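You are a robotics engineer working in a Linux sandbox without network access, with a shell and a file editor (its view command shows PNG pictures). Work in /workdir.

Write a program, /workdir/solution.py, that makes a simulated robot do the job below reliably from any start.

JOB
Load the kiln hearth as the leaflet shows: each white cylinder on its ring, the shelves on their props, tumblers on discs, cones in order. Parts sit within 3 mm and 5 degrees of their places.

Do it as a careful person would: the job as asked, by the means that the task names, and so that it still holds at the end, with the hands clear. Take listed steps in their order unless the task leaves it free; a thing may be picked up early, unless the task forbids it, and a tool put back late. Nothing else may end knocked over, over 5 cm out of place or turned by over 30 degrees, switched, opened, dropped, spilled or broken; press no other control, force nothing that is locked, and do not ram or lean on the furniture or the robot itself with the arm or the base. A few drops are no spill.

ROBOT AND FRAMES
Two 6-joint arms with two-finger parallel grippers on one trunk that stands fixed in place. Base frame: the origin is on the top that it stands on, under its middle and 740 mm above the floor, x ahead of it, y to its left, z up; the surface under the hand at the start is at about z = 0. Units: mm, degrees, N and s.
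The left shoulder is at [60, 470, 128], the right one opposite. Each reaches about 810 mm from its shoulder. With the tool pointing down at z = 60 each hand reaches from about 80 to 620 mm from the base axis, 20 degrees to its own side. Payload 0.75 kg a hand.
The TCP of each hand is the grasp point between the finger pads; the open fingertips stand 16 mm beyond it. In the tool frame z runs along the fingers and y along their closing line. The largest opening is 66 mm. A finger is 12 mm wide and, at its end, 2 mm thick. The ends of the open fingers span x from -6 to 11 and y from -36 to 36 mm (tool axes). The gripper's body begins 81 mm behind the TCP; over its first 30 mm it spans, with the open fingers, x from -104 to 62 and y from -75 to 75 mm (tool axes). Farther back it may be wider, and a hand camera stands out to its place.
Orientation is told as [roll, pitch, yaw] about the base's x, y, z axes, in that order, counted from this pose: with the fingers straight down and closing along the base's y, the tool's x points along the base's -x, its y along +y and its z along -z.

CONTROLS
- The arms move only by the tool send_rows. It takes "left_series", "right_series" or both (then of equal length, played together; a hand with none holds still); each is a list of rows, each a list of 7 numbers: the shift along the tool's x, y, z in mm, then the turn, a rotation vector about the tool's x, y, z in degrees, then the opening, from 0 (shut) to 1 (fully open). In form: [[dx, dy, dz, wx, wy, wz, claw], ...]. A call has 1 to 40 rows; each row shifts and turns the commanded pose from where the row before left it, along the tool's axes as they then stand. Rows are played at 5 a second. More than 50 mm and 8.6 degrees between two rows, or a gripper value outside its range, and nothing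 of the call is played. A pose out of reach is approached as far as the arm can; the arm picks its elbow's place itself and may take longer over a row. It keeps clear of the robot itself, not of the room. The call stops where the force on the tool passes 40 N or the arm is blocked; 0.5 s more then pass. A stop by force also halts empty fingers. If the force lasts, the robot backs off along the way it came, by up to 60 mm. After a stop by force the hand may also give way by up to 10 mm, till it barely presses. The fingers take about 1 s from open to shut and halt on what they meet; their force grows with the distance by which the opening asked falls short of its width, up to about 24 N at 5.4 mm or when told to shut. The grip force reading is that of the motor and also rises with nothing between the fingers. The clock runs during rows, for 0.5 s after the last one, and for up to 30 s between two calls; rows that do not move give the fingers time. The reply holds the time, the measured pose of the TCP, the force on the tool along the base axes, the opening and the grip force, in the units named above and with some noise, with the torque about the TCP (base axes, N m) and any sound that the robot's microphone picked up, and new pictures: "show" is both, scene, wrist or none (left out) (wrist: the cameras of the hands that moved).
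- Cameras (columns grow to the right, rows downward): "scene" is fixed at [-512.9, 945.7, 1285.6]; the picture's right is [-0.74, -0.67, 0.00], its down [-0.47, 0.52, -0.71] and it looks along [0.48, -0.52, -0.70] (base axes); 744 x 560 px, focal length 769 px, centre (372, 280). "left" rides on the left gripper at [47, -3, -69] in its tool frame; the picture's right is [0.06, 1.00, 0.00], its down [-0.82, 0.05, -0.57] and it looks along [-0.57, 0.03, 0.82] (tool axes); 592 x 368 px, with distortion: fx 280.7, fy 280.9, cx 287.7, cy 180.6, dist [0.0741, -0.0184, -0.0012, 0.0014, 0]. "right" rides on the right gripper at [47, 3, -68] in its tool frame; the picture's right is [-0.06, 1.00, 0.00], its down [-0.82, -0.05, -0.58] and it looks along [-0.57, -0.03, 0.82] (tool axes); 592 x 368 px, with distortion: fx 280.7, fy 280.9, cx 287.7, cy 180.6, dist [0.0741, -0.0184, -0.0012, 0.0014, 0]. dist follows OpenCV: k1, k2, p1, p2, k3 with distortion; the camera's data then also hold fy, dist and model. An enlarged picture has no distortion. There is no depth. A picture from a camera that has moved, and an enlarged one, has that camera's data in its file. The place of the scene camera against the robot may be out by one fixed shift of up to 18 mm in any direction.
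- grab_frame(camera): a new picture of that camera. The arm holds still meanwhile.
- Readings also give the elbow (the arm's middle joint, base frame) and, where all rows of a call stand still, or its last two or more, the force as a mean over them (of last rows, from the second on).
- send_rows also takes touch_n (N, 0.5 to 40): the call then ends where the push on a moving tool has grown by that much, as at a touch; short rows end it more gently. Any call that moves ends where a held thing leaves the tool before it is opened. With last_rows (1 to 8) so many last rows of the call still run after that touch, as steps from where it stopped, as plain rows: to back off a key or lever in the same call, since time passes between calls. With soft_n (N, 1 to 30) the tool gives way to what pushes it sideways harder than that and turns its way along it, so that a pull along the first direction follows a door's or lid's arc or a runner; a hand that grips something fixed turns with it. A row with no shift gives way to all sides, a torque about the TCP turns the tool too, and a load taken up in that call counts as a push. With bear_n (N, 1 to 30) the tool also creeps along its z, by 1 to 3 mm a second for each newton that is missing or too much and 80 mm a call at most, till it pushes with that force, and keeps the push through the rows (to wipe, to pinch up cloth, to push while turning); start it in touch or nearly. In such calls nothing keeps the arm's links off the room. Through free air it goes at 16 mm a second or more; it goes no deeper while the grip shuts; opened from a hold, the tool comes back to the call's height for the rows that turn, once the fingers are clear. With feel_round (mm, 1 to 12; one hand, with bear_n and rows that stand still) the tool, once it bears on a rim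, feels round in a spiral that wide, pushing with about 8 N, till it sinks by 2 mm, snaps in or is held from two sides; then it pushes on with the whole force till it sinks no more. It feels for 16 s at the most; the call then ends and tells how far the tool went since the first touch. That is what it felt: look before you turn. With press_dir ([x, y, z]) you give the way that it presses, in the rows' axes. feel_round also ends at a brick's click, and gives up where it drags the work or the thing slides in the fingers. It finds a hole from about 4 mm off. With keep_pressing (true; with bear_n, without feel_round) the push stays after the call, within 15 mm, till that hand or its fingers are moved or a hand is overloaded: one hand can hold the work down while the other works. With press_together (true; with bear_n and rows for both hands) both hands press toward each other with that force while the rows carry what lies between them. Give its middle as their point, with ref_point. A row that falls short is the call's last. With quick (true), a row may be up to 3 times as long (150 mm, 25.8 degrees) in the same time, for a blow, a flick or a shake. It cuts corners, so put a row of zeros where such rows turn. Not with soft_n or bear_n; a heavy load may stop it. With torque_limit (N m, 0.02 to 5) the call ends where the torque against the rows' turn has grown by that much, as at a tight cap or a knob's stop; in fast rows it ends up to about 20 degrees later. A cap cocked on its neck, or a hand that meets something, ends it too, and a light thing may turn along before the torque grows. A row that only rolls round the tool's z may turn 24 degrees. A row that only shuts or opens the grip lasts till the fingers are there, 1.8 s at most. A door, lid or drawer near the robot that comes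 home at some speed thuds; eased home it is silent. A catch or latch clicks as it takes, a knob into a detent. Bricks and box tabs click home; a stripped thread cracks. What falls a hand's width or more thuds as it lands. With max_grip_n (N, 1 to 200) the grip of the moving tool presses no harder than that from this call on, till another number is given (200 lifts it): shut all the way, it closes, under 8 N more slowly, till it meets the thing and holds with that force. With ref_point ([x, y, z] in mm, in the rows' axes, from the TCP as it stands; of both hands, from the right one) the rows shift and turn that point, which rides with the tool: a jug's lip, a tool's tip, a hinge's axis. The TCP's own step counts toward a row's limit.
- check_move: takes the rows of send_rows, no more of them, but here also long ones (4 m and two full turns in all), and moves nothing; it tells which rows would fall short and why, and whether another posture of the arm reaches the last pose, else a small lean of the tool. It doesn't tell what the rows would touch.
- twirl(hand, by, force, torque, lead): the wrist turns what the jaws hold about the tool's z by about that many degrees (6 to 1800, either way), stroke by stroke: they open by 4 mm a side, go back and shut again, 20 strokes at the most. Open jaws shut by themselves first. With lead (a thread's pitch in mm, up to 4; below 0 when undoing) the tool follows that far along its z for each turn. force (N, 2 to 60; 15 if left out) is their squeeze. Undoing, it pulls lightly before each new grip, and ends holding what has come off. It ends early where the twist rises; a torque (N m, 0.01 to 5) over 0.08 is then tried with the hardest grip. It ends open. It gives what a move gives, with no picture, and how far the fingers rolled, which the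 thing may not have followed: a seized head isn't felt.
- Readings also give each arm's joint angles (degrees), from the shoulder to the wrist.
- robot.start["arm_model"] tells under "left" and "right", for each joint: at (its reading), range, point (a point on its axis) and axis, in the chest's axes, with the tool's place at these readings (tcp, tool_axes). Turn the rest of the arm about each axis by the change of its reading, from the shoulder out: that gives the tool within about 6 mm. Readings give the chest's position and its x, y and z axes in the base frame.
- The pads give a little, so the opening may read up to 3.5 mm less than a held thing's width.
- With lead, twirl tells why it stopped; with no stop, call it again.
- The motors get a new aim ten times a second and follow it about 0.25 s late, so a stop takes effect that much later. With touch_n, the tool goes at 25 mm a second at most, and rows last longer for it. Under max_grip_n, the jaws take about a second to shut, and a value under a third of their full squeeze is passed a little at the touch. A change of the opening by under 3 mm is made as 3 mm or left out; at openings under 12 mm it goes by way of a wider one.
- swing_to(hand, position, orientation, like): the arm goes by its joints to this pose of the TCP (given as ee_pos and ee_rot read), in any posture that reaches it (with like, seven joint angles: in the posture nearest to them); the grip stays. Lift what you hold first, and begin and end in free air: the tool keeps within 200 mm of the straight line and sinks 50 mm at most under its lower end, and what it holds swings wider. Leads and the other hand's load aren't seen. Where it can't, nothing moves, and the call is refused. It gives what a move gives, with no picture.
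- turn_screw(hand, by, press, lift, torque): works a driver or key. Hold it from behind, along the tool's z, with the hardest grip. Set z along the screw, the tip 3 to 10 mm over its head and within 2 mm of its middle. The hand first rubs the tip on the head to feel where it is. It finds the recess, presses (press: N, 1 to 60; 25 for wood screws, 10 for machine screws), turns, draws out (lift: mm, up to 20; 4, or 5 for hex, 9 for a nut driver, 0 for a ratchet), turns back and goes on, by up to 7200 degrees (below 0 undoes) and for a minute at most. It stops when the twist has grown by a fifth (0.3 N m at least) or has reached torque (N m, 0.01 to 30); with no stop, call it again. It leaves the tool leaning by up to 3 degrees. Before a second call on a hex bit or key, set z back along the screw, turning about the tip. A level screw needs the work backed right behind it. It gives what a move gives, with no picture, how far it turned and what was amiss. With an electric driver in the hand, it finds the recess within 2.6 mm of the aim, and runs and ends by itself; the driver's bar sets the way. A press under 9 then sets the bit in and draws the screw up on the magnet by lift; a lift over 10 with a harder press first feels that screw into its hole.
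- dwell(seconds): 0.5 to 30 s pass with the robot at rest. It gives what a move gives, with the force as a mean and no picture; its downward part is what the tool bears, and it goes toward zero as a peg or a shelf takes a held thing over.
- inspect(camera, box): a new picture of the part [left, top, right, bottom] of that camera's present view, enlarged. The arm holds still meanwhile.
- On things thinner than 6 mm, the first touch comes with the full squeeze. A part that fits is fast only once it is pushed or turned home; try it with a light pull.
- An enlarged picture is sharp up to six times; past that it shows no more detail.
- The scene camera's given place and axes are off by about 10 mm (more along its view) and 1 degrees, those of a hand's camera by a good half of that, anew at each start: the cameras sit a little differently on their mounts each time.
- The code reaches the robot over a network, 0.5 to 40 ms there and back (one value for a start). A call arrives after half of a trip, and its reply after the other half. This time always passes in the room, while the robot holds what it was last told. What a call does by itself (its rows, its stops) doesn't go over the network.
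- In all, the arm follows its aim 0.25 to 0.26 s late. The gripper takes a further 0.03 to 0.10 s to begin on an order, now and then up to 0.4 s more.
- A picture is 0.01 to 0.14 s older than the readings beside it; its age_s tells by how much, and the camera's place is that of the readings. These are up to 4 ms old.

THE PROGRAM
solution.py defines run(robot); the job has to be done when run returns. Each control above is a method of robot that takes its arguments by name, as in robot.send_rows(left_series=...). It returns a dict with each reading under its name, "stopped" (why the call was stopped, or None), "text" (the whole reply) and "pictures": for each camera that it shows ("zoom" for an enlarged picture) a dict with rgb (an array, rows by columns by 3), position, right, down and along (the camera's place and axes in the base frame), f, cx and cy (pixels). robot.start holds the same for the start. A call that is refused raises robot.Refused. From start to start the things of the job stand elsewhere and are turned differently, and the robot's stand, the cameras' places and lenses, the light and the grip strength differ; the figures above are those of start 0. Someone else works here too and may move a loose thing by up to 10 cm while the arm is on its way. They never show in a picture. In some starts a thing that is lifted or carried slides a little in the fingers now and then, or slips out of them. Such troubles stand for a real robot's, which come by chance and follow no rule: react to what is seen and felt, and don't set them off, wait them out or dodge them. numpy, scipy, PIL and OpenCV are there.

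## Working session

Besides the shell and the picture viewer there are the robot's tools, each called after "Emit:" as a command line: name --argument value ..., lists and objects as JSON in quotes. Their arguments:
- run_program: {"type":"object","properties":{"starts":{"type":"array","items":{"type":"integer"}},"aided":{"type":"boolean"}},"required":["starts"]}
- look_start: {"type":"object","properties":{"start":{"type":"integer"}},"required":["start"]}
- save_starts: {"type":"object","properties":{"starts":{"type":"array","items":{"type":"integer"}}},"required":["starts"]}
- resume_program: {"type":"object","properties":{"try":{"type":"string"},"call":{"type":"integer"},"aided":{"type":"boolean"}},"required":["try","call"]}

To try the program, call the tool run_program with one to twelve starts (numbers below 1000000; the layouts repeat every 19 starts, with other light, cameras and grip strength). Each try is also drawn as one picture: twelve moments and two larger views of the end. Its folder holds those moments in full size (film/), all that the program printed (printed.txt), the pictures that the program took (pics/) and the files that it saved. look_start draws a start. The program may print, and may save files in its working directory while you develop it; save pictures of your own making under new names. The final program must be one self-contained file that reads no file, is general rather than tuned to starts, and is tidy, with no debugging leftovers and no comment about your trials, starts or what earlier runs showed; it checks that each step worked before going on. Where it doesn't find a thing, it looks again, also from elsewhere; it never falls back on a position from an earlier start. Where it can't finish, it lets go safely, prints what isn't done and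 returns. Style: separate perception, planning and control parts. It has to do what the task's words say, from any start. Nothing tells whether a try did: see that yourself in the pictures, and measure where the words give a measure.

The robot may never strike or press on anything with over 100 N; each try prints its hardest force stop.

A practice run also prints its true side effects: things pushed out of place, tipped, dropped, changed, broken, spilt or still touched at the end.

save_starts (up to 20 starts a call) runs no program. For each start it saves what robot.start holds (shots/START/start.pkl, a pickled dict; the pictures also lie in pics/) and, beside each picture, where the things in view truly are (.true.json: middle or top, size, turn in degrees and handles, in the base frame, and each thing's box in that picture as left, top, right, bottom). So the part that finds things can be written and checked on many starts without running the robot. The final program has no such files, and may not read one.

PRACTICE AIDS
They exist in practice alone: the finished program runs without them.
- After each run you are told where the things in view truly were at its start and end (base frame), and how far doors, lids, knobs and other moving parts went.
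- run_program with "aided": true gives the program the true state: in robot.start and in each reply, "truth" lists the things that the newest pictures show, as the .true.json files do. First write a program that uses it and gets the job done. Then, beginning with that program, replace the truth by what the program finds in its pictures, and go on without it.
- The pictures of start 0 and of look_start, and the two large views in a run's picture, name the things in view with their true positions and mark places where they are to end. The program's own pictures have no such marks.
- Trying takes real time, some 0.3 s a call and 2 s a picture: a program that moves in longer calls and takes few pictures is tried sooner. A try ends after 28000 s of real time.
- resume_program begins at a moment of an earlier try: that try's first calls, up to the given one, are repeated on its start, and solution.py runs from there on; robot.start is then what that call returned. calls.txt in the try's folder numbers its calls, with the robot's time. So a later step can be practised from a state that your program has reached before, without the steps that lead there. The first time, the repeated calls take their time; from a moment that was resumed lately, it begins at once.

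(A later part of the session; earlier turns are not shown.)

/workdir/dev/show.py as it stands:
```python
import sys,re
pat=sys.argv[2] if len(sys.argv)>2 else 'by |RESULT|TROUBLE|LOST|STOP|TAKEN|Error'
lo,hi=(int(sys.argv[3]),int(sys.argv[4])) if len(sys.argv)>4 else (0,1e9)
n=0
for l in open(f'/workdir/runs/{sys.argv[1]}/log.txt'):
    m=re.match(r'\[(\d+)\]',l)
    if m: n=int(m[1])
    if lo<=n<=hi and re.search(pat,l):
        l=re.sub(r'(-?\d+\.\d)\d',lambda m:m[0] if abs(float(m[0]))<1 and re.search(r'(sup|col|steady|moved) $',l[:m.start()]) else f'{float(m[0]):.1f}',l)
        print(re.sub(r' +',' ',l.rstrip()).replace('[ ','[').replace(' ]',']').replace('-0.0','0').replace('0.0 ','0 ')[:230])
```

```bash
cd /workdir; cat src/e2_grasps.py src/e3_transfers.py
```

```text
# ======================================================================================================
# Planning: grasps, and the room that they need
# ======================================================================================================

class Relief:
    """A map of heights that tells quickly how much room there is for a hand coming from above."""

    CELL, ORIGIN, SIZE = 1.5, np.array([-150.0, -960.0]), np.array([700, 1280])
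    MARGINS = np.array([0, 1.5, 3, 6, 12])
    UPWARD = 0.4   # a gap above a surface counts as 1 / UPWARD times as wide as one beside it

    def __init__(self, bodies):
        self.heights = np.zeros(self.SIZE, np.float32)
        for body in [*bodies, *GUARDS]:
            for solid in body.shape.solids:
                self.draw(solid, body.pose)
        kernels = [cv2.getStructuringElement(cv2.MORPH_ELLIPSE, (2 * round(margin / self.CELL) + 1,) * 2)
                   for margin in self.MARGINS]
        self.layers = np.array([cv2.dilate(self.heights, kernel).ravel() + np.float32(self.UPWARD * margin)
                                for kernel, margin in zip(kernels, self.MARGINS)])

    def cells(self, points):
        return np.clip(((points[..., :2] - self.ORIGIN) / self.CELL + 0.5).astype(np.int32), 0, self.SIZE - 1)

    def draw(self, solid, pose):
        cells = self.cells(transform(pose, solid.corners))
        (x0, y0), (x1, y1) = cells.min(0), cells.max(0) + 1
        xs, ys = (np.arange(a, b, dtype=np.float32) * self.CELL + origin
                  for a, b, origin in zip((x0, y0), (x1, y1), self.ORIGIN))
        top, bottom = np.full((2, len(xs), len(ys)), [[[2000]], [[-2000]]], np.float32)
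        for nx, ny, nz, offset in solid.planes @ inverse(pose):
            level = -(nx * xs[:, None] + ny * ys + offset - 0.3 * np.hypot(nx, ny)) / (nz if abs(nz) > 1e-4 else 1e-4)
            top, bottom = (np.minimum(top, level), bottom) if nz > -1e-4 else (top, np.maximum(bottom, level))
        patch = self.heights[x0:x1, y0:y1]
        patch[...] = np.maximum(patch, np.where(top >= bottom, top, 0))

    def height(self, points):
        return self.heights[tuple(np.moveaxis(self.cells(points), -1, 0))]

    def room(self, poses, points):
        """For each pose, the margin that the points (one set, or one for each pose) keep from the relief."""
        rooms = np.zeros(len(poses))
        for first in range(0, len(poses), 400):
            rows = slice(first, first + 400)
            placed = transform_each(poses[rows], points if points.ndim == 2 else points[rows])
            cells = self.cells(placed) @ [self.SIZE[1], 1]
            gaps = np.array([(placed[..., 2] - layer[cells]).min(1) for layer in self.layers])
            shares = np.clip(gaps[:-1] / np.maximum(gaps[:-1] - gaps[1:], 1e-6), 0, 1)
            rooms[rows] = np.diff(self.MARGINS) @ shares
        return rooms

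    def free_spots(self, table, radius, near, count):
        """Level spots on the table or on its boards, well spread: roomy ones that are not far from some points."""
        steps = cv2.morphologyEx(self.heights, cv2.MORPH_GRADIENT, np.ones((3, 3), np.uint8)) > 1.0
        level, low = (cv2.distanceTransform((~mask).astype(np.uint8), cv2.DIST_L2, 5) * self.CELL
                      for mask in (steps, self.heights > SLAT_TOP + 1))
        spots = level_grid((340, 0), 260, 640, 10.0)
        cells = tuple(self.cells(spots).T)
        spots[:, 2] = self.heights[cells]
        rooms = np.where((level[cells] > radius + 6) & (low[cells] > radius + 14), np.minimum(low[cells], 90), 0)
        rooms[table.distance(spots * [1, 1, 0] - 15 * Z) > -14] = 0
        rooms[np.min([np.linalg.norm(spots - shoulder(side), axis=1) for side in SIDES.values()], axis=0) > 600] = 0
        rooms /= 1 + np.linalg.norm(spots[:, None] - near, axis=2).mean(1) / 500
        return spots[[column for _, column in best_ratings(rooms[None], spots, count, 60)]]


def spread_points(shape, spacings, growths):
    """Points on a shape's solids, each solid with its own spacing and grown by its own margin."""
    points = []
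    for solid, spacing, growth in zip(shape.solids, spacings, growths):
        _, first = np.unique(np.floor(solid.surface / spacing), axis=0, return_index=True)
        own = np.vstack([solid.corners, solid.surface[first]])
        points.append(own + growth * unit(own - solid.centre))
    return np.vstack(points)


FINGER_POINTS = spread_points(FINGER, (5, 10, 20), (0, 1, 3))
PALM_POINTS = spread_points(PALM, (20, 16, 20, 40), (7, 5, 7, 7))
LINK_POINTS = {index: spread_points(LINKS[index], (60, 60), (12, 12)) for index in (2, 3, 4)}
FINGER_GAP = 5.0       # between each finger and the part on the way down to it
HOVER = 55.0           # how far above a grasp or a place the hand stops to look
STEEPEST = 58.0        # the tool's largest angle from pointing down
TIGHTEST = 1.0         # the least room between the hand and other things
RELAY_COST = 5.0
SKEWS = (0, 7, -7, 14, -14)
FIRM, GENTLE = 200.0, 4.5   # limits of the grip force in N, for lifting a part and for sliding it


def hand_points(openings):
    fingers = FINGER_POINTS + np.asarray(openings)[:, None, None] / 2 * Y
    palms = np.broadcast_to(PALM_POINTS, (len(fingers), *PALM_POINTS.shape))
    return np.concatenate([fingers, fingers * [1, -1, 1], palms], axis=1)


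@dataclass
class Grasps:
    """Poses of the tool in a part's frame, with the width held, the spot touched, a cost and a force for each."""
    tools: np.ndarray
    widths: np.ndarray
    contacts: np.ndarray
    costs: np.ndarray
    forces: np.ndarray

    def __getitem__(self, index):
        return Grasps(*(column[index] for column in vars(self).values()))

    @property
    def openings(self):
        return np.minimum(self.widths + 2 * FINGER_GAP, WIDEST)

    def skewed(self, angle):
        """The same grasps with the tool leaning along its closing line; the part rights itself between the pads."""
        lifts = np.maximum(self.openings / 2 * np.sin(np.radians(abs(angle))) - 2.5, 0)
        tools = shifted(self.tools, -lifts[:, None] * self.tools[:, :3, 2]) @ motion(np.array([0, 0, 0, angle, 0, 0]), PADS)
        return replace(self, tools=tools)


def grasp_fan(contact, closing, width, cost=0.0, depth=7.0, floor=None):
    """Grasps that close along one line, coming from all round it; the fingertips stay above a floor, if given."""
    for angle in range(0, 360, 10):
        approach = turn(closing * angle) @ -Z
        rotation = np.column_stack([cross(closing, approach), closing, approach])
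        tool = make_pose(rotation, contact - rotation @ [1.5, 0, FINGERTIP - depth])
        if floor is not None and approach[2] < 0:
            tool[2, 3] += max(0.0, floor - transform(tool, FINGER.solids[0].corners)[:, 2].min())
        if floor is None or approach[2] < -0.5:
            yield tool, width, contact, cost, FIRM


def cone_fans():
    """Across a face and the opposite edge.

    A lying cone's faces slope too much to lift it by; a gentle grip on them can only slide it. It is lifted from end
    to end or, where it overhangs a step, by the two edges of the face that it lies on.
    """
    def radius(z):
        return np.interp(z, (-30, 30), CONE_RADII)

    def from_lying(z, closing, width, floor, force):
        return [(inverse(lying) @ tool, width, z * Z, 6.0, force)
                for tool, *_ in grasp_fan(transform(lying, z * Z) * [1, 1, 0], closing, width, depth=0.0, floor=floor)]

    lying, fans = YELLOW.resting(YELLOW.rests[1], 0, 0, 0, 0), []
    for side in (1, -1):
        fans += [grasp_fan(np.array([radius(z) / 4, 0, z]), side * X, 1.5 * radius(z), cost) for z, cost in ((6, 0), (16, 1))]
        fans += [grasp_fan(np.array([-radius(z) / 2, 0, z]), side * Y, 3 ** 0.5 * radius(z), cost, depth=4.5)
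                 for z, cost in ((9, 5), (15, 6))]
        fans += [from_lying(0, side * X, 60.0, 1.3, FIRM), from_lying(-8, side * Y, 3 ** 0.5 * radius(-8) - 2, 1.8, GENTLE)]
    return fans


def grasps_of(kind):
    width, length, height = np.ptp(kind.shape.corners, axis=0)
    if kind is DISC:
        fans = [grasp_fan(-1.5 * Z, Y, width, depth=3.0, floor=-2.4)]
    elif kind is SHELF:
        fans = [grasp_fan(0 * Z, X, width, depth=8.0, floor=-9.0)]
    elif kind is PLAQUE:
        fans = [grasp_fan(y * Y, side * X, width, abs(y) / 12, depth=5.0) for y in (0, 15, -15) for side in (1, -1)]
        fans += [grasp_fan(Z, side * X, width, 0.2, depth=3.0, floor=-4.0) for side in (1, -1)]
    elif kind is PROP:
        fans = [grasp_fan(z * Z, axis, size, cost + extra) for z, cost in ((24, 0.0), (30, 0.8), (12, 0.5), (0, 1.0))
                for axis, size, extra in ((Y, length, 0.0), (X, width, 0.5))]
    elif kind is TILE:
        fans = [grasp_fan(z * Z, axis, size, cost + extra) for z, cost in ((2, 0.0), (8, 0.7), (-12, 1.5))
                for axis, size, extra in ((X, 7.0, 0.0), (Y, length, 2.0))]
    elif kind.turns == 3:
        fans = cone_fans()
    else:
        fans = [grasp_fan(z * Z, Y, width, cost)
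                for z, cost in ((height / 2 - 13, 0.0), (height / 2 - 7, 0.8), (0, 0.8), (13 - height / 2, 1.5))]
    grasps = Grasps(*(np.array(column, float) for column in zip(*itertools.chain(*fans))))
    backs = hand_points(grasps.widths)[:, hand_points([0])[0, :, 2] < -45]
    return grasps[Body(kind.shape, np.eye(4)).distance(transform_each(grasps.tools, backs)).min(1) > 3]


GRASPS = {kind: grasps_of(kind) for kind in KINDS}


def leeway(joints):
    """The joints' room; that of a nearly straight elbow counts for less, as it yields little reach."""
    return np.fmin(joint_room(joints), 0.4 * (joints[:, 2] - USABLE_JOINTS[0, 2]))


def station_costs(model, kind, poses, grasps, relief, start=None):
    """The cost of each grasp (columns) on the part at each pose (rows), and its best tool pose among the symmetries."""
    turned = poses[:, None] @ kind.symmetries
    approaches = turned[..., 2, :3] @ grasps.tools[:, :3, 2].T
    slopes = np.degrees(np.arcsin(np.clip(np.abs(turned[..., 2, :3] @ grasps.tools[:, :3, 1].T), 0, 1)))
    station, symmetry, grasp = np.nonzero((approaches < -np.cos(np.radians(STEEPEST))) & (slopes < 32))
    tools = turned[station, symmetry] @ grasps.tools[grasp]
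    joints = model.rough_joints(tools)
    reach = np.minimum(leeway(joints), leeway(model.rough_joints(shifted(tools, HOVER * Z))))
    station, symmetry, grasp, tools, joints, reach = (a[reach > 1.5] for a in (station, symmetry, grasp, tools, joints, reach))
    levers = np.einsum("kij,kj->ki", turned[station, symmetry, :3, :3], grasps.contacts[grasp] - kind.mass_centre)
    costs = ((angle_between(tools[:, :3, 2], -Z) / 32) ** 2 + (slopes[station, symmetry, grasp] / 12) ** 2
             + (angle_between(tools[:, :3, :3] @ model.mount[:3, 2], -Z) / 62) ** 4 + (7 / reach) ** 2
             + dot(levers[:, :2], levers[:, :2]) / 16 ** 2 + (np.minimum(levers[:, 2], 0) / 10) ** 2)
    if start is not None:
        costs += travel(start, joints) / 250
    rooms = np.zeros(len(costs))
    for opening in np.unique(grasps.openings[grasp]):
        same = grasps.openings[grasp] == opening
        rooms[same] = relief.room(tools[same], hand_points([opening])[0])
    roomy = rooms > TIGHTEST
    frames = model.frames(joints[roomy])
    for index, points in LINK_POINTS.items():
        rooms[roomy] = np.minimum(rooms[roomy], relief.room(frames[:, index], points))
    costs += np.where(rooms > TIGHTEST, (5.5 / np.maximum(rooms, TIGHTEST)) ** 2, np.inf)
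    least = np.full((len(poses), len(grasps.costs)), np.inf)
    best = np.zeros((*least.shape, 4, 4))
    order = np.argsort(-costs)
    least[station[order], grasp[order]], best[station[order], grasp[order]] = costs[order], tools[order]
    return least, best


# ======================================================================================================
# Planning: the transfers that take a part to its place
# ======================================================================================================

@dataclass
class Transfer:
    """One hand takes a part with one grasp and sets it down at a goal; the cost includes what must follow."""
    thing: Part
    arm: object
    grasp: Grasps
    tool: np.ndarray
    skew: float
    goal: np.ndarray
    final: bool
    cost: float


def way_out(tool):
    """The direction nearest to up in which open fingers slide off a part."""
    return unit(Z - tool[:3, 1] * tool[2, 1])


def lookout(model, tool, opening, obstacles):
    """A pose back from a grasp, from which the hand's camera sees the part and the way down to it is free."""
    hover = shifted(tool, HOVER * way_out(tool))
    for distance, share in itertools.product((110, 80, 140, 55), (0, 0.35, 0.7, 1)):
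        pose = shifted(tool, distance * unit((1 - share) * way_out(tool) - share * tool[:3, 2]))
        _, row, depth = transform(inverse(pose @ model.mount), transform(tool, 20 * Z))
        joints = model.joints(straight_line(pose, hover, 15.0))
        if abs(row) < 0.5 * depth and joint_room(joints).min() > 1:
            gaps = arm_clearance(model, joints, opening, obstacles, limit=16)
            if gaps.min() >= gaps[-1] - 1:
                return pose
    return hover


def relay_poses(kind, relief, table, near, downs):
    """Poses in which a part can be set down on free spots."""
    poses = []
    for down in downs:
        rest = kind.resting(down, 0, 0, 0, 0)
        radius = np.linalg.norm(transform(rest, kind.shape.corners)[:, :2], axis=1).max()
        poses += [kind.resting(down, *spot, yaw) for spot in relief.free_spots(table, radius, near, 16 // len(downs))
                  for yaw in kind.yaws(down, 30)]
    return np.array(poses).reshape(-1, 4, 4)


def overhanging_poses(kind, relief, world):
    """Poses in which a cone lies on a board with its thin half over the edge."""
    lying = kind.resting(kind.rests[1], 0, 0, BOARD_TOP, 0)
    outwards = turn(Z * -np.degrees(np.arctan2(lying[1, 2], lying[0, 2])))
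    poses, corners = [], at_height(rectangle(*BOARD_SIZE), 0)
    for board, (start, end) in itertools.product(world.boards, zip(corners, np.roll(corners, -1, 0))):
        axes = np.column_stack([cross(unit(end - start), Z), unit(end - start), Z])
        poses += [board.pose @ make_pose(axes @ outwards, spot) @ lying for spot in along(start, end, 28.0)]
    poses = np.array(poses)
    return poses[(relief.room(shifted(poses, 5 * Z), kind.shape.solids[0].surface) > 11)
                 & (world.table.distance(poses[:, :3, 3] * [1, 1, 0] - 15 * Z) < -14)]


def pick_costs(arm, thing, relief):
    """For each grasp on a part: its cost, the tool's pose and its skew, which is tried if nothing else is easy."""
    grasps, options = GRASPS[thing.kind], []
    for skew in SKEWS:
        costs, tools = station_costs(arm.model, thing.kind, thing.pose[None], grasps.skewed(skew), relief, arm.joints)
        options.append((costs[0] + 0.9 * abs(skew), tools[0], np.full(len(grasps.costs), skew)))
        if options[0][0].min() < 15 or thing.kind in (DISC, SHELF):
            break
    columns = [np.array(column) for column in zip(*options)]
    return [column[columns[0].argmin(0), np.arange(len(grasps.costs))] for column in columns]


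def plan_placing(arm, thing, width, goals, relief):
    """The best of the goals for a part as it lies in the fingers, turned as suits the hand.

    Also returns from how high the part has to be let go, if the fingertips would touch down before it.
    """
    grip = inverse(thing.pose) @ arm.tool
    grasp = Grasps(grip[None], np.array([width]), transform(grip, PADS)[None], np.zeros(1), np.array([FIRM]))
    for drop in (0.0, 1.5, 3.0, 4.5):
        costs, tools = station_costs(arm.model, thing.kind, shifted(goals, drop * Z), grasp, relief, arm.joints)
        if costs.min(initial=np.inf) < np.inf:
            return shifted(tools[costs.argmin(), 0] @ inverse(grip), -drop * Z), drop
    raise Trouble(f"the {thing.kind.name} can't be set down as it is held")


class Planner:
    """Chooses the next transfer, and shuns those that have failed."""

    def __init__(self, world, arms):
        self.world, self.arms = world, arms
        self.failures = []   # transfers, each with how much it counts against its grasp

    def penalties(self, kind):
        """For each arm and grasp, a cost that grows ever faster with the failures of grasps like it."""
        grasps = GRASPS[kind]
        counts = np.zeros((len(self.arms), len(grasps.costs)))
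        for failed, weight in self.failures:
            if failed.thing.kind is kind:
                angles = angle_between(grasps.tools[:, :3, 2], failed.grasp.tools[:3, 2])
                alike = np.exp(-(angles / 15) ** 2) * (np.abs(grasps.widths - failed.grasp.widths) < 1)
                counts += weight * np.outer([1.0 if arm is failed.arm else 0.4 for arm in self.arms], alike)
        return 2 * counts + 3 * counts ** 2

    def transfer(self, thing, target, ignored=()):
        """The first transfer of the best way that brings a part to the target; with none, to any free spot.

        A way is one transfer, or leads over one or two free spots where the part is taken anew.
        """
        kind, grasps, relief = thing.kind, GRASPS[thing.kind], Relief(self.world.bodies(thing, *ignored))
        everything = np.tile(grasps.forces == FIRM, (len(self.arms), 1))
        handling = np.where(everything, grasps.costs + self.penalties(kind), np.inf)

        def costs_at(poses, wanted):
            costs = np.full((len(poses), *wanted.shape), np.inf)
            for index, arm in enumerate(self.arms):
                costs[:, index, wanted[index]] = station_costs(arm.model, kind, poses, grasps[wanted[index]], relief)[0]
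            return costs

        def cheapest(totals, goals, final):
            goal, arm, grasp = np.unravel_index(totals.argmin(), totals.shape)
            return Transfer(thing, self.arms[arm], grasps[grasp], tools[arm, grasp], skews[arm, grasp],
                            goals[goal], final, totals.min())

        picks, tools, skews = (np.array(column) for column in zip(*(pick_costs(arm, thing, relief) for arm in self.arms)))
        picks, ends = picks + handling, [thing.pose] if target is None else [thing.pose, target]
        places = np.full(picks.shape, np.inf) if target is None else costs_at(target[None], everything)[0]
        best = cheapest((picks + places)[None], [target], True)
        least = picks.min() + (0 if target is None else (places + handling).min() + RELAY_COST)
        for downs in ([-Z], kind.rests[:2]):
            if least == np.inf or best.cost < least + (1.5 if len(downs) == 1 else 15):
                break
            relays = relay_poses(kind, relief, self.world.table, np.array(ends)[:, :3, 3], downs)
            if kind.turns == 3 and len(downs) > 1:
                relays = np.vstack([relays, overhanging_poses(kind, relief, self.world)])
            if len(relays):
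                wanted = (picks < picks.min() + 8) | (places < places.min() + 5) if len(downs) == 1 else everything
                stations = costs_at(relays, wanted)
                onward = np.linalg.norm(relays[:, None, :3, 3] - np.array(ends)[:, :3, 3], axis=2).sum(1) / 500
                if target is not None:
                    last = (stations + places + handling).min((1, 2)) + RELAY_COST
                    arrivals = (stations + last[:, None, None]).min(0)
                    onward += np.minimum(last, (stations + arrivals + handling).min((1, 2)) + RELAY_COST)
                best = min(best, cheapest(picks + stations + onward[:, None, None], relays, False), key=lambda t: t.cost)
        return best

    def slide(self, thing):
        """The transfer that slides a part along its level to where it is easiest to lift; None if there is none."""
        kind, grasps, relief = thing.kind, GRASPS[thing.kind], Relief(self.world.bodies(thing))
        gentle, points = grasps.forces == GENTLE, thing.shape.solids[0].surface
        shifts = np.arange(15, 95, 15)[:, None, None] * at_height(polygon(1, 16), 0)
        poses = np.array([shifted(thing.pose, shift) for shift in shifts.reshape(-1, 3)])
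        free = (relief.room(shifted(poses, 3 * Z), points) > 3) & (relief.height(poses[:, :3, 3]) == relief.height(thing.position))
        lifts = np.min([station_costs(arm.model, kind, poses, grasps[~gentle], relief)[0].min(1) for arm in self.arms], axis=0)
        plans = []
        for arm, penalties in zip(self.arms, self.penalties(kind)):
            picks, tools, skews = pick_costs(arm, thing, relief)
            on_way = station_costs(arm.model, kind, poses, grasps, relief)[0] + np.where(free[:, None] & gentle, 0, np.inf)
            worst = np.maximum.accumulate(on_way.reshape(len(shifts), -1)).reshape(on_way.shape)
            totals = picks + penalties + worst + (lifts + np.linalg.norm(shifts, axis=2).ravel() / 30)[:, None]
            goal, grasp = np.unravel_index(totals.argmin(), totals.shape)
            plans.append(Transfer(thing, arm, grasps[grasp], tools[grasp], skews[grasp], poses[goal], False, totals.min()))
        return min((plan for plan in plans if plan.cost < np.inf), key=lambda plan: plan.cost, default=None)

    def with_clearing(self, transfer, target, kept=()):
        """The transfer, or one that takes a neighbour out of its way if that is worth it."""
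        thing = transfer.thing
        spots = np.array([thing.position] if target is None else [thing.position, target[:3, 3]])
        gaps = {other: other.distance(spots).min() - thing.shape.bounds[1]
                for other in self.world.loose if other is not thing and other not in kept}
        near = sorted((other for other in gaps if gaps[other] < 70), key=gaps.get)
        if transfer.cost < 12 or not near or self.transfer(thing, target, near).cost + 9 >= transfer.cost:
            return transfer
        costs = {other: self.transfer(thing, target, [other]).cost for other in near[:4]}
        for other in sorted(costs, key=costs.get):
            clearing = self.transfer(other, None)
            if not kept:
                clearing = self.with_clearing(clearing, None, [thing])
            if clearing.cost < np.inf and (transfer.cost == np.inf or clearing.cost + costs[other] < transfer.cost):
                return clearing
        return transfer

    def topmost(self, thing):
        """The part itself or, if others lie over it, the one of them that has to go first."""
        lifted = [part(thing.kind, shifted(thing.pose, height * Z)) for height in (8, 25, 50)]
        over = [other for other in self.world.parts if other.position[2] > thing.position[2] + 2
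                and any(overlap(body, other, 2.5) for body in lifted)]
        return self.topmost(max(over, key=lambda other: other.position[2])) if over else thing

    def options(self, slot):
        """Parts, each with the pose that it has to be taken to (None: out of the way), to get on with a slot."""
        place = part(slot.kind, self.world.target(slot))
        there = [thing for thing in self.world.loose if overlap(part(slot.kind, shifted(place.pose, 2 * Z)), thing, -3.0)]
        if self.topmost(place) not in [place, *there]:
            return [(self.topmost(place), None)]
        strangers = [thing for thing in there if thing.kind is not slot.kind or len(there) > 1]
        things = strangers or there or [thing for thing in self.world.loose if thing.kind is slot.kind]
        return [(top, place.pose if top is thing and not strangers else None)
                for thing in things for top in [self.topmost(thing)]]

    def next_transfer(self, slot):
        """The transfer that brings a slot nearer to being loaded; None if there is none."""
        plans = [(self.transfer(thing, target), target) for thing, target in self.options(slot)]
        for transfer, target in sorted(plans, key=lambda plan: plan[0].cost + 10 * (plan[1] is None)):
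            transfer = self.with_clearing(transfer, target)
            if transfer.cost < np.inf:
                return transfer
        return next(filter(None, (self.slide(transfer.thing) for transfer, _ in plans)), None)
```

```bash
cd /workdir; python dev/show.py 028_start58 '.' 985 1110 | cut -c1-220
```

```text
[987] drift [0.6 1.3 -0.1 -0.2 0.5 0] sup 0.65 ev 314 scene [0.4 0.2 -0.4] 0.7/1112
[987] plaque [0.1 0.2 0 -0. 0. -0.1] 0.8/152
[987] sight [0.6 0.9 1.1 0 -0.1 -0.5] sup 0.77 ev 122
[987] RESULT pink cone 1.4 mm 0.4 deg
[987] CHECKPOINT t=1062 cpu=100 mem=517
[987] purple cone: purple cone at [178.7 -375.9 39.] by right tilt 20 skew 0 cost 1.8 final True to [252.1 -107.9 160.9]
[989] sight [0.1 0.1 1.9 0 -0.1 0.7] sup 0.95 ev 101
[991] sight [0.2 0.1 0. 0 -0.1 -0.3] sup 0.95 ev 71
[993] settled after 2 [0.1 0 -1.4 -0.1 0.4 -0.2]
[995] sight [0.3 -0.1 -0.4 0 -0.1 0.0] sup 0.95 ev 72
[995] settled after 0 [0.3 -0.1 0.6 -0.3 0.3 0]
[996] at grasp [0.4 0.3 0 -0.1 0.1 0]
[997] gap 9.2 of 9.8 [0.6 0.4 -0.1 -0.1 0 0]
[998] closed [0.1 0.1 0 0.3 -0.2 0.0] sup 0.95 ev 36
[1000] held steady 0.93/36 moved 0.94/36 [0 0. -0.1 0 0 0.2]
[1002] held steady 0.86/33 moved 0.91/34 [0.1 0. -0.2 0.2 0 0.2]
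[1005] drift [0.9 0.1 -0.1 0.2 0.2 -0.6] sup 0.66 ev 165 scene [0.3 0.9 0.3] 0.7/1011
[1005] plaque [-0.1 -0.2 -0. 0. 0. 0.3] 0.8/67
[1005] held steady 0.69/26 moved 0.92/34 [-0.1 0.1 -0.2 0.2 0 0.2] TAKEN
[1005] afar [-0.5 -0.3 -0.2 0.1 0.1 -0.3] 0.8/56
[1009] drift [0.1 0 0.3 0.1 -0.1 -0.1] sup 0.65 ev 126 scene [0.2 0.6 0] 0.7/1049
[1009] plaque [-0.1 -0.1 0 0. -0. 0.2] 0.8/51
[1009] held steady 0.82/30 moved 0.94/35 [0.2 0.2 0 0.1 -0.1 -0.2]
[1009] afar [0.3 0.2 0.5 0.1 -0.1 -0.1] 0.8/51
[1013] drift [0. 0 0 0 0 0] sup 0.63 ev 106 scene [0.2 0.5 -0.1] 0.7/1031
[1013] plaque [-0.1 0 0 0. -0. 0.2] 0.8/45
[1013] held steady 0.82/31 moved 0.94/35 [0.1 0.1 0.4 0.1 -0.1 -0.2]
[1013] afar [-0.1 0 -0.1 -0.1 0.1 -0.1] 0.8/54
[1016] settled after 2 [-0.4 0.2 -0.4 0.2 0.2 0.2]
[1019] lowered [-0.5 0.3 11.4] [0.3 1.0 1.1 0.1 0.2 -0.3] [-2.2 -3.1 -3.2]
[1022] drift [0.7 0.5 -1.2 -0.1 0 -0.3] sup 0.61 ev 91 scene [-0.1 0.6 0] 0.6/922
[1022] plaque [-0.1 0.1 0. 0. 0. 0.6] 0.8/40
[1022] held steady 0.79/24 moved 0.92/29 [0.1 0.2 0.4 0.2 -0.1 -0.2]
[1022] afar [0 0.1 -0.4 0.2 -0.1 -0.1] 0.7/28
[1022] at goal [-0.3 0.1 2.4 0.3 0.1 -0.6]
[1027] drift [-0.1 1.1 0.7 -0.4 0 0.1] sup 0.57 ev 298 scene [0 0.7 -0.] 0.6/1024
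[1027] plaque [0.1 0 0 0. 0. -0.3] 0.8/146
[1027] sight [-0.3 -0.5 0.8 0 0 0] sup 0.89 ev 130
[1027] RESULT purple cone 2.7 mm 0.3 deg
[1027] CHECKPOINT t=1104 cpu=103 mem=517
[1027] purple cone: purple cone at [252.3 -108.6 161.] by right tilt 10 skew 0 cost 1.2 final True to [252.5 -108.1 160.9]
[1029] sight [-0.3 0 -0. 0 0 -5.0] sup 0.76 ev 50
[1031] sight [1.8 0.2 0. 0 0 10.4] sup 0.81 ev 51
[1032] settled after 1 [0.7 -0.7 0.8 0.2 0.1 0.1]
[1034] sight [0.4 1.3 0.5 0 0 -4.5] sup 0.92 ev 58
[1036] settled after 2 [-0.5 -0.3 -0.2 -0.1 0 -0.1]
[1037] at grasp [0.2 -0.9 -0.4 -0.1 -0.1 -0.1]
[1038] gap 9.6 of 9.8 [0.2 -0.9 -0.2 0 -0.1 -0.1]
[1039] closed [0.5 -0.1 0 0.2 -0.1 -0.3] sup 0.91 ev 35
[1041] held steady 0.86/41 moved 0.91/44 [0.2 -0.1 -0.5 0. -0.2 1.1]
[1044] drift [1.1 2.0 4.9 0.1 0.3 -0.2] sup 0.53 ev 142 scene [-0.2 1.3 0.4] 0.6/822
[1044] plaque [1.9 -1.0 -0. 0. 0. -0.6] 0.6/58
[1044] held steady 0.87/42 moved 0.91/44 [0.3 -0.1 -0.7 0 -0.3 1.1]
[1044] afar [0.7 0.5 0.7 -0.3 0.1 0.3] 0.5/37
[1048] drift [-0. -0.6 0.3 -0.1 0 -0.1] sup 0.63 ev 110 scene [0 0.9 0.2] 0.6/998
[1048] plaque [0 0. 0. -0. -0. -0.3] 0.6/30
[1048] held steady 0.18/9 moved 0.91/42 [-0.2 -0.7 0 -0.1 0.1 1.1] TAKEN
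[1048] afar [0.5 0.2 0.6 -0.2 0 0.3] 0.5/35
[1052] drift [0.2 0.8 0.1 0 -0.1 0.0] sup 0.64 ev 111 scene [0 0.7 0.0] 0.6/1009
[1052] plaque [0 0 0. -0. 0. -0.1] 0.7/40
[1052] held steady 0.31/15 moved 0.92/43 [-0.4 -0.6 0.4 0 0.1 0.5] TAKEN
[1052] afar [0.7 0.4 0.7 -0.3 0.2 -0.1] 0.5/34
[1056] settled after 3 [0.3 0.1 -0.3 0 0.1 0]
[1058] lowered [0.3 0.1 11.5] [-1.2 -0.8 0.7 -0.2 0.2 0.2] [0.3 2.5 0.2]
[1061] drift [-0.4 -0.4 -0.6 0 -0.1 0.1] sup 0.65 ev 88 scene [0 0.6 -0.1] 0.7/1045
[1061] plaque [0 0.1 -0. -0. -0. -0.2] 0.7/33
[1061] held steady 0.15/6 moved 0.92/37 [-0.1 -0.6 0.6 -0.1 1.1 -0.4] TAKEN
[1061] afar [0.2 0.1 0.4 -0.3 0.1 -0.1] 0.7/25
[1061] at goal [-1.2 -0.6 1.5 0.6 0.1 0.5]
[1066] drift [-0.5 0.3 -1.8 0.3 0 0.3] sup 0.57 ev 253 scene [0 0.8 -0.1] 0.7/1154
[1066] plaque [0 -0. 0 -0. 0. -0.1] 0.6/97
[1066] sight [-0.7 -0.4 1.7 0 -0.1 0.8] sup 0.79 ev 115
[1066] RESULT purple cone 3.7 mm 0.9 deg
[1066] CHECKPOINT t=1142 cpu=106 mem=517
[1066] purple cone: purple cone at [253.1 -109.4 161.] by right tilt 10 skew 0 cost 1.3 final True to [253.8 -109.0 160.9]
[1068] sight [0 1.0 0.1 -0.1 0 1.1] sup 0.89 ev 57
[1070] sight [-0.2 -0.2 0.3 0 -0.1 -1.1] sup 0.87 ev 55
[1071] settled after 1 [0.6 -0.6 -0.1 -0.1 -0.1 -0.2]
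[1073] sight [0.5 0.5 0.7 0 0 0.3] sup 0.92 ev 58
[1074] settled after 1 [0.2 -0.3 1. 0.1 -0.1 0.2]
[1075] at grasp [-0.1 0 0 0 0.1 0.0]
[1076] gap 9.2 of 9.8 [-0.1 -0.1 0.1 0 0.1 0.1]
[1077] closed [0.3 -0.2 0 -0.3 -0.1 0.4] sup 0.93 ev 33
[1079] held steady 0.81/36 moved 0.90/39 [-0.1 -0.1 -0.3 0.1 -0.5 0.6]
[1082] drift [0.8 1.9 3.8 0 0.3 -0.1] sup 0.68 ev 176 scene [-0.2 1.5 0.4] 0.6/953
[1082] plaque [0 -0.1 0. 0. 0. 0.2] 0.7/58
[1082] held steady 0.82/37 moved 0.91/40 [0 -0.1 -0.3 0 -0.5 0.6]
[1082] afar [0.4 0.2 0.6 -0.2 0 0.1] 0.6/32
[1086] drift [0.4 0.4 1.0 -0.2 0 -0.1] sup 0.64 ev 123 scene [-0.1 1.1 0.1] 0.7/1046
[1086] plaque [-0.1 0.1 0. -0. 0. -0.1] 0.7/45
[1086] held steady 0.44/19 moved 0.89/40 [-0.3 -0.5 0.2 0.1 -0.2 0.7] TAKEN
[1086] afar [0.8 0.4 0.9 -0.2 0.1 0.2] 0.6/34
[1090] drift [-0.2 -0.3 0 -0.1 -0.1 0] sup 0.64 ev 112 scene [0 0.9 0.0] 0.7/1048
[1090] plaque [0 0 0. -0. -0. -0.1] 0.7/37
[1090] held steady 0.11/5 moved 0.90/41 [-0.6 -0.8 0.7 -0.1 0.2 0.5] TAKEN
[1090] afar [0.5 0.3 0.6 -0.1 0.1 -0.3] 0.5/28
[1092] settled after 1 [-0.1 -0.3 0.6 0 0 0.2]
[1095] lowered [-0.1 -0.3 12.4] [-0.4 -0.4 -1.1 -0.1 0.1 0.0] [2.9 4.3 1.9]
[1098] drift [0.2 -0.1 -0.3 0. -0.1 -0.1] sup 0.63 ev 89 scene [0.1 0.6 -0.2] 0.7/1058
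[1098] plaque [0.1 -0.1 -0. 0. -0. 0.1] 0.7/34
[1098] held steady 0.34/13 moved 0.94/35 [-0.2 -0.5 0.3 0 0.4 0.3] TAKEN
[1098] afar [0.4 0.3 0.5 -0.1 0.1 0.0] 0.7/22
[1098] at goal [-0.4 0.3 -0.5 0.1 0.4 -0.3]
[1103] drift [0.3 1.5 -1.6 -0.6 0.5 0.2] sup 0.58 ev 269 scene [0.1 0.8 -0.1] 0.7/1162
[1103] plaque [-0.1 0 0 0. -0. 0.1] 0.6/103
[1103] sight [-0.2 -0.1 1.3 0 0 2.7] sup 0.72 ev 108
[1103] RESULT purple cone 3.7 mm 2.5 deg
[1103] CHECKPOINT t=1174 cpu=109 mem=517
[1103] purple cone: purple cone at [253.7 -109.1 161.] by right tilt 10 skew 0 cost 1.2 final True to [253.9 -109.0 160.9]
[1105] sight [0.2 0.8 0.1 -0.1 0 0.2] sup 0.90 ev 57
[1107] sight [-0.1 0.5 0.4 0 0 0.8] sup 0.92 ev 58
[1107] settled after 0 [-0.1 0.3 -1.0 -0.1 -0.1 -0.8]
[1109] sight [0.1 0.7 0.4 0 0 -1.1] sup 0.95 ev 58
[1110] settled after 1 [0.2 0.3 0.2 0.1 0 0.2]
```

```bash
cd /workdir; cat src/b2_things.py src/d3_tracking.py
```

```text
# ======================================================================================================
# Models: the things of the job, and the leaflet's plan
# ======================================================================================================

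HEARTH_TOP, POCKET_DEPTH = 46.0, 5.0
RINGS = {"wide": (31, 43, 0), "narrow": (21, -43, 40), "medium": (26, -43, -34)}
POCKETS = [(x, y) for x in (43, -43) for y in (94, -94)]
BOARD_SIZE, BOARD_TOP, SLAT_TOP = (290, 260), 9.0, 17.0
SOCKETS, SOCKET_DEPTH, SOCKET_PLAY = (34, 0, -34), 9.0, 0.6
CONE_RADII = (10.4, 3.95)
TOLERANCE = np.array([3.0, 5.0])   # mm and degrees


def hearth_shape():
    """The hearth; its x points to the rear, its origin lies on the table under the plate's middle."""
    shape = Shape(3.0).add_box(rectangle(176, 250), 26, HEARTH_TOP, 0, (0, 1, 1))
    for radius, x, y in RINGS.values():
        shape.add_ring(radius, 1.8, x, y, HEARTH_TOP)
    for x, y in POCKETS:
        shape.add_recess(rectangle(58.5, 30.4, x, y), HEARTH_TOP, 0.5)
    shape.solids += [block((-90, -127, 0), (90, 127, 26)), block((-120, -50, 5), (-90, 50, 22))]
    return shape


def plaque_shape():
    shape = Shape(2.0).add_box(rectangle(30, 100), -7, 7)
    for y in SOCKETS:
        shape.add_recess(polygon(12.45, 3, 0, y), 7, 1.0)
    return shape


def tile_shape():
    shape = Shape(2.0).add_box(rectangle(33.6, 36), -35, -31.1, 1.2, (0.3, 0.3, 1), Shape.ROUND)
    shape.add_box(rectangle(7.4, 36), -31.1, -13.9, 1.2, (0, 0.3, 0), Shape.ROUND)
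    return shape.add_box(rectangle(7.5, 36), -13.9, 15.5, 1.2, (0.7, 1, 1), Shape.ROUND)


def shelf_shape():
    shape = Shape(4.0).add_box(rectangle(58, 226), -5, 5, (1, 0, 1))
    shape.samples[np.abs(shape.samples[:, 3]) > 0.5, 16] *= 3   # the short edges alone fix it lengthwise
    return shape


def cone_shape():
    base, top = (at_height(polygon(radius, 3), z) for radius, z in zip(CONE_RADII, (-30, 30)))
    return Shape(2.0).add_prism(base, top, 0, (0.7, 1, 1))


def board_shape(with_rack):
    shape = Shape(5.0).add_box(rectangle(*BOARD_SIZE), 0, BOARD_TOP, 0, (0.3, 0, 1))
    if with_rack:
        shape.add_box(rectangle(34, 124, -116, -60), BOARD_TOP, 17, 0, (0.3, 0, 1))
    else:
        for y in (80, -80):
            shape.add_box(rectangle(160, 12, 58, y), BOARD_TOP, SLAT_TOP, 0, (0, 0, 0.3))
    return shape


def leaflet_shape():
    """The leaflet on its stand; the origin is the middle of its lower edge."""
    side = np.array([[0, 0, 0], [188, 0, 0], [166, 0, 252]], float)
    shape = solids_shape(Solid(np.vstack([side + Y * 210, side - Y * 210])))
    corners = [side[0] + Y * 210, side[0] - Y * 210, side[2] - Y * 210, side[2] + Y * 210]
    face = unit(cross(corners[1] - corners[0], corners[2] - corners[1]))
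    for start, end in zip(corners, corners[1:] + corners[:1]):
        tangent = unit(end - start)
        shape.add_edge(along(start, end, 6.0), tangent, face, face, bright=cross(face, tangent))
    return shape


HEARTH = hearth_shape()
BOARDS = {1: board_shape(False), -1: board_shape(True)}
LEAFLET = leaflet_shape()
TABLETOP = Shape(8.0).add_box(rectangle(800, 1400), -30, 0, 0, (0, 0, 1))
WALLS = solids_shape(block((400, -900, 0), (600, 900, 1200)), block((-600, -900, 0), (600, -700, 1200)))
GROUND = Body(solids_shape(block((-2000, -2000, -100), (2000, 2000, 0))), np.eye(4))


@dataclass(eq=False)
class Kind:
    """A kind of part, in the frame in which it is loaded: z up, x to the hearth's rear."""
    name: str
    shape: Shape
    tint: tuple            # log(red / green) and log(blue / green), less those of the grey table
    turns: int             # it looks the same after 1 / turns of a turn about its z; 0 for a round part
    rests: tuple = (-Z,)   # the directions that can point down when it lies at rest, the usual one first
    flips: bool = False    # it looks the same upside down
    mottle: float = 0.0    # how far its tint varies from spot to spot

    @cached_property
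    def symmetries(self):
        count = self.turns or 24
        spins = [make_pose(turn(Z * 360 * i / count)) for i in range(count)]
        return np.array(spins + [spin @ make_pose(turn(X * 180)) for spin in spins if self.flips])

    @cached_property
    def mass_centre(self):
        grid = np.array(list(itertools.product(*np.linspace(self.shape.corners.min(0), self.shape.corners.max(0), 24).T)))
        return Z * grid[Body(self.shape, np.eye(4)).distance(grid) < 0.01, 2].mean()

    def resting(self, down, x, y, level, yaw):
        """The pose in which it lies on a level with the given direction down."""
        axis = cross(down, -Z) if abs(down[2]) < 0.999 else X
        rotation = turn(Z * yaw) @ turn(unit(axis) * angle_between(down, -Z))
        return make_pose(rotation, (x, y, level + (self.shape.corners @ down).max()))

    def yaws(self, down, step):
        """The yaws at which it looks different, when it lies with the given direction down."""
        same = sum(angle_between(symmetry[:3, :3] @ down, down) < 1 for symmetry in self.symmetries)
        return np.linspace(0, 360 / same, 1 if same > 6 else int(np.ceil(360 / same / step)), endpoint=False)


def leaning(towards, angle):
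    """The direction that points down in a part that leans by the angle."""
    return np.sin(np.radians(angle)) * towards - np.cos(np.radians(angle)) * Z


def cup(name, diameter, height, tint):
    return Kind(name, Cylinder(diameter / 2, height, 2.0, 1.8, 3.4, 7.0), tint, 0, (-Z, X, leaning(X, 15), Z))


def cone(name, tint):
    return Kind(name, cone_shape(), tint, 3, (-Z, unit([-60, 0, 3.22]), leaning(-X, 25), leaning(-X, 55)))


WHITE = (0.04, -0.02)
WIDE = cup("wide cylinder", 56, 48, WHITE)
MEDIUM = cup("medium cylinder", 46, 54, WHITE)
NARROW = cup("narrow cylinder", 36, 60, WHITE)
GREEN = cup("green tumbler", 42, 52, (-0.21, -0.15))
BLUE = cup("blue tumbler", 42, 52, (-0.24, 0.34))
PROP = Kind("prop", Shape().add_box(rectangle(54, 26), -37.5, 37.5, (1, 0, 1)), (0.21, -0.31), 2,
            (-Z, Y, leaning(Y, 22), leaning(X, 16), X), True)
SHELF = Kind("shelf", shelf_shape(), (0.04, -0.15), 2, (-Z, Z), True, 0.08)
DISC = Kind("disc", Cylinder(25.96, 8, 1.0, 1.0), (0.52, -0.31), 0, (-Z, Z, leaning(X, 15), leaning(X, 40)), True)
PLAQUE = Kind("plaque", plaque_shape(), (0.01, 0.02), 1, (-Z, X, -X, leaning(X, 18), leaning(-X, 18), Z))
TILE = Kind("tile", tile_shape(), (0.47, -0.18), 2, (-Z, unit([46, 0, 13.5]), leaning(Y, 15), leaning(X, 15), Y))
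YELLOW = cone("yellow cone", (0.12, -0.76))
PINK = cone("pink cone", (0.43, 0.11))
PURPLE = cone("purple cone", (0.22, 0.47))
KINDS = [WIDE, MEDIUM, NARROW, GREEN, BLUE, PROP, SHELF, DISC, PLAQUE, TILE, YELLOW, PINK, PURPLE]
COUNTS = {kind: {PROP: 4, SHELF: 2, DISC: 2}.get(kind, 1) for kind in KINDS}


@dataclass(eq=False)
class Part(Body):
    """A body of a kind."""
    kind: Kind = None


def part(kind, pose):
    return Part(kind.shape, pose, kind)


@dataclass(eq=False)
class Slot:
    """A place in the leaflet: its pose in the hearth's frame, and the places that it rests on."""
    name: str
    kind: Kind
    pose: np.ndarray
    bases: tuple = ()
    depth: float = 0.0   # of the recess that it goes into

    @property
    def level(self):
        return transform(self.pose, self.kind.shape.corners)[:, 2].min()


def leaflet_plan():
    """The places in the order of the leaflet's steps."""
    def slot(name, kind, x, y, level, bases=(), depth=0.0):
        return Slot(name, kind, kind.resting(-Z, x, y, level - depth, 0), tuple(bases), depth)

    def top(base):
        return transform(base.pose, base.kind.shape.corners)[:, 2].max()

    rows, sides = {"rear": 43, "front": -43}, {"left": 1, "right": -1}
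    cups = [slot(kind.name, kind, *RINGS[ring][1:], HEARTH_TOP)
            for ring, kind in (("narrow", NARROW), ("wide", WIDE), ("medium", MEDIUM))]
    props = {(row, side): slot(f"{row} {side} prop", PROP, x, 94 * sides[side], HEARTH_TOP, (), POCKET_DEPTH)
             for side in ("right", "left") for row, x in rows.items()}
    rear, front = (slot(f"{row} shelf", SHELF, x, 0, top(props[row, "left"]), [props[row, side] for side in sides])
                   for row, x in rows.items())
    discs = [slot(f"{side} disc", DISC, 43, 55 * sign, top(rear), [rear]) for side, sign in sides.items()]
    tumblers = [slot(kind.name, kind, *disc.pose[:2, 3], top(disc), [disc]) for kind, disc in zip((GREEN, BLUE), discs)]
    plaque = slot("plaque", PLAQUE, -43, 40, top(front), [front])
    tile = slot("tile", TILE, -43, -65, top(front), [front])
    cones = [slot(kind.name, kind, -43, 40 + y, top(plaque), [plaque], SOCKET_DEPTH)
             for kind, y in zip((YELLOW, PINK, PURPLE), SOCKETS)]
    return [*cups, *props.values(), rear, front, *discs, *tumblers, plaque, tile, *cones]


PLAN = leaflet_plan()
LEVELS = {kind: np.array([0, BOARD_TOP, SLAT_TOP, *(slot.level for slot in PLAN if slot.kind in (kind, WIDE, DISC))])
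          for kind in KINDS}


# ======================================================================================================
# Perception: what is known of the table, and keeping it up to date
# ======================================================================================================

UNSURVEYED = Body(solids_shape(block((-100, -900, 0), (900, 900, 110)), block((500, -350, 0), (900, 350, 330)),
                               block((660, -900, 0), (900, 900, 1200)), block((-600, 582, 0), (900, 900, 1200)),
                               block((-600, -900, 0), (900, -582, 1200))), np.eye(4))


def nearest_symmetry(kind, pose, other):
    """Of the poses that look the same as the first, the one that is turned least from the other."""
    poses = pose @ kind.symmetries
    best = poses[np.einsum("kij,ij->k", poses[:, :3, :3], other[:3, :3]).argmax()]
    return best if kind.turns else best @ flat_pose(0, 0, 0, yaw_of(inverse(best) @ other))


def seated(thing, slight=2.2):
    """A resting part's pose, rid of the slight tilt and the slight gap to a level that only measuring gave it."""
    pose, axis = thing.pose, thing.pose[:3, 2] * np.sign(thing.pose[2, 2])
    if angle_between(axis, Z) < slight:
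        pose = motion(np.append(np.zeros(3), unit(cross(axis, Z)) * angle_between(axis, Z)), thing.position) @ pose
    gap = min(LEVELS[thing.kind] - transform(pose, thing.shape.corners)[:, 2].min(), key=abs)
    return shifted(pose, gap * Z) if abs(gap) < 4.6 else pose


def misplacement(thing, target):
    """How far a part is from a pose: in mm and in degrees."""
    twist = twist_between(nearest_symmetry(thing.kind, target, thing.pose), thing.pose)
    return np.linalg.norm(twist[:3]), np.linalg.norm(twist[3:])


class World:
    """The fixtures, the parts whose places are known, and which of those are loaded."""

    def __init__(self):
        self.hearth = self.table = None
        self.boards, self.fixtures, self.clutter = [], [UNSURVEYED], []
        self.parts, self.loaded = [], {}

    def bodies(self, *without):
        things = [*STAND, *self.fixtures, *self.clutter, *self.boards, self.hearth, *self.parts]
        return [body for body in things if body is not None and body not in without]

    @property
    def load(self):
        return [self.hearth, *self.loaded.values()]

    @property
    def loose(self):
        return [thing for thing in self.parts if thing not in self.loaded.values()]

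    @property
    def supports(self):
        return [*self.boards, *(body for body in self.load if body.shape in (HEARTH, SHELF.shape))]

    @property
    def missing(self):
        counts = {kind: count - sum(thing.kind is kind for thing in self.parts) for kind, count in COUNTS.items()}
        return {kind: count for kind, count in counts.items() if count}

    def places(self, slot):
        """A slot's pose on the hearth, and on the part that it rests on as that truly lies."""
        on_hearth = self.hearth.pose @ slot.pose
        if len(slot.bases) != 1 or slot.bases[0] not in self.loaded:
            return on_hearth, on_hearth
        base = slot.bases[0]
        return on_hearth, nearest_symmetry(base.kind, self.loaded[base].pose, on_hearth) @ inverse(base.pose) @ slot.pose

    def target(self, slot):
        """The pose for a slot's part: between its two places, or in its socket."""
        return blend(*self.places(slot), 1.0 if slot.depth else 0.5)

    def error(self, slot, thing):
        """The largest share of the tolerance by which a part, or a socket in it, is off a place of the slot."""
        errors = [misplacement(thing, place) / TOLERANCE for place in self.places(slot)]
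        if slot.kind is PLAQUE:
            sockets = np.outer(SOCKETS, Y)
            offsets = transform(thing.pose, sockets) - transform(self.hearth.pose @ slot.pose, sockets)
            errors += [[(np.linalg.norm(offsets, axis=1).max() + SOCKET_PLAY) / TOLERANCE[0], 0]]
        return np.max(errors)

    def trim_clutter(self, margin):
        """Take in the clutter's outlines, which are drawn generously."""
        for body in self.clutter:
            solid = body.shape.solids[0]
            shares = np.maximum(1 - 2 * margin / np.ptp(solid.corners, axis=0), 0.3)
            body.shape = solids_shape(Solid(solid.centre + shares * (solid.corners - solid.centre)))

    def unload(self, thing):
        self.loaded = {slot: other for slot, other in self.loaded.items() if other is not thing}

    def forget(self, thing):
        self.unload(thing)
        self.parts.remove(thing)


def tool_spread(tool, spread):
    """The covariance of a twist whose standard deviations are given along a tool's axes."""
    axes = np.kron(np.eye(2), tool[:3, :3])
    return axes @ np.diag(np.square(spread)) @ axes.T


def fit_held(views, thing, tool, others):
    """Fit a part in the fingers: as it lay before, unless it has clearly slid, swung or rolled between them."""
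    pivot = transform(tool, PADS)

    def fit_from(twist, spread, reach):
        start = motion(twist, pivot)
        fit = register(views, [Body(thing.shape, start @ thing.pose)], pivot, tool_spread(tool, spread), reach, others)
        fit.shift = fit.shift @ start
        return fit

    loose, slides = (3, 0.7, 3, 1.5, 6, 3), [np.zeros(3), 8 * Z, 16 * Z, 8 * X, -8 * X]
    steady = fit_from(np.zeros(6), (0.03,) * 6, 0.0)
    fits = [fit_from(np.zeros(6), loose, reach) for reach in (1.5, 4.0)]
    if thing.kind.turns == 3:
        fits += [fit_from(np.append(np.zeros(3), roll * thing.pose[:3, 2]), (2, 2, 2, 6, 6, 6), 3.0) for roll in (0, 30, -30)]
    for swings in ((0,), (12, -12), (25, -25), (45, -45), (70, -70)):
        if max(fit.support for fit in [steady, *fits]) < 0.55:
            fits += [fit_from(np.append(tool[:3, :3] @ slide, tool[:3, 1] * swing), loose, 6.0)
                     for slide in slides for swing in swings]
    moved = max(fits, key=lambda fit: fit.merit)
    log(f"   held steady {steady.support:.2f}/{steady.evidence:.0f} moved {moved.support:.2f}/{moved.evidence:.0f}", twist_between(np.eye(4), inverse(tool) @ moved.shift @ tool, 9 * Z), "TAKEN" if moved.merit > steady.merit + 3 + 0.12 * steady.expected else "")  # dev
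    return moved if moved.merit > steady.merit + 3 + 0.12 * steady.expected else steady


def doubt(fit, spread):
    """The covariance that a fit leaves of a prior one, with a floor for the errors of the models."""
    return np.linalg.inv(fit.information + np.linalg.inv(spread)) + np.diag(np.repeat([0.25, 0.1], 3) ** 2)


def line_up(views, bodies, pivot, spread, reach, others):
    """Correct the pose of a camera by its views of bodies whose places are known."""
    fit = register(views, bodies, pivot, spread, reach, others)
    if fit.support < 0.45:
        fit.shift, fit.information = np.eye(4), np.zeros((6, 6))
    for view in views:
        view.move(inverse(fit.shift) @ view.pose)
    return fit


def fit_resting(views, thing, others, reach):
    """Fit a part at rest: as it is thought to lie, unless it fits as well upright, or clearly better otherwise."""
    def fit_from(pose, reach, sink, lean):
        fit = register(views, [Body(thing.shape, pose)], thing.position, (5, 5, sink, lean, lean, 8), reach, others, play=0.25)
        fit.shift = fit.shift @ pose @ inverse(thing.pose)
        return fit

    tilt = angle_between(thing.pose[:3, 2] * np.sign(thing.pose[2, 2]), Z)
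    lean = 0.15 if tilt < 0.5 else 1.0
    best = fit_from(thing.pose, 1.5, 1.0, lean)
    trials = [(thing.pose, 4.0, 1.0, lean, 0.02), (thing.pose, reach, 1.0, lean, 0.05), (thing.pose, reach, 3.0, 6.0, 0.14)]
    if 0.5 < tilt < 15:
        trials.append((seated(thing, 15), reach, 1.0, 0.15, -0.02))
    for *start, margin in trials:
        fit = fit_from(*start)
        if fit.merit > best.merit + margin * best.expected:
            best = fit
    return best


def still_there(views, thing, others):
    """Whether the views leave it likely that a part is at its place; the first view, if clear, refines the place."""
    fits = [register([view], [thing], thing.position, (4, 4, 1.5, 1, 1, 4), 7.0, others, play=0.5) for view in views]
    log(f"     near {thing.kind.name}", *[f"{f.support:.2f}/{f.expected:.0f} {twist_between(thing.pose, f.shift @ thing.pose)[:3]}" for f in fits])  # dev
    if fits[0].support > 0.66 and fits[0].evidence > 50:
        thing.pose = seated(part(thing.kind, fits[0].shift @ thing.pose))
    telling = [fit for fit in fits if fit.expected > 30]
    return not telling or max(fit.support for fit in telling) > 0.35


def out_of_place(views, world, slot):
    """Whether the views show that a loaded part is gone or beyond the tolerance."""
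    thing = world.loaded[slot]
    others = world.bodies(thing)
    fit = fit_resting(showing(views, thing, others), thing, others, 6.0)
    error = world.error(slot, part(thing.kind, seated(part(thing.kind, fit.shift @ thing.pose))))
    log(f"  check {slot.name} {error:.2f} sup {fit.support:.2f}/{fit.expected:.0f}")  # dev
    return fit.expected > 40 and (fit.support < 0.3 or error > 1)
```

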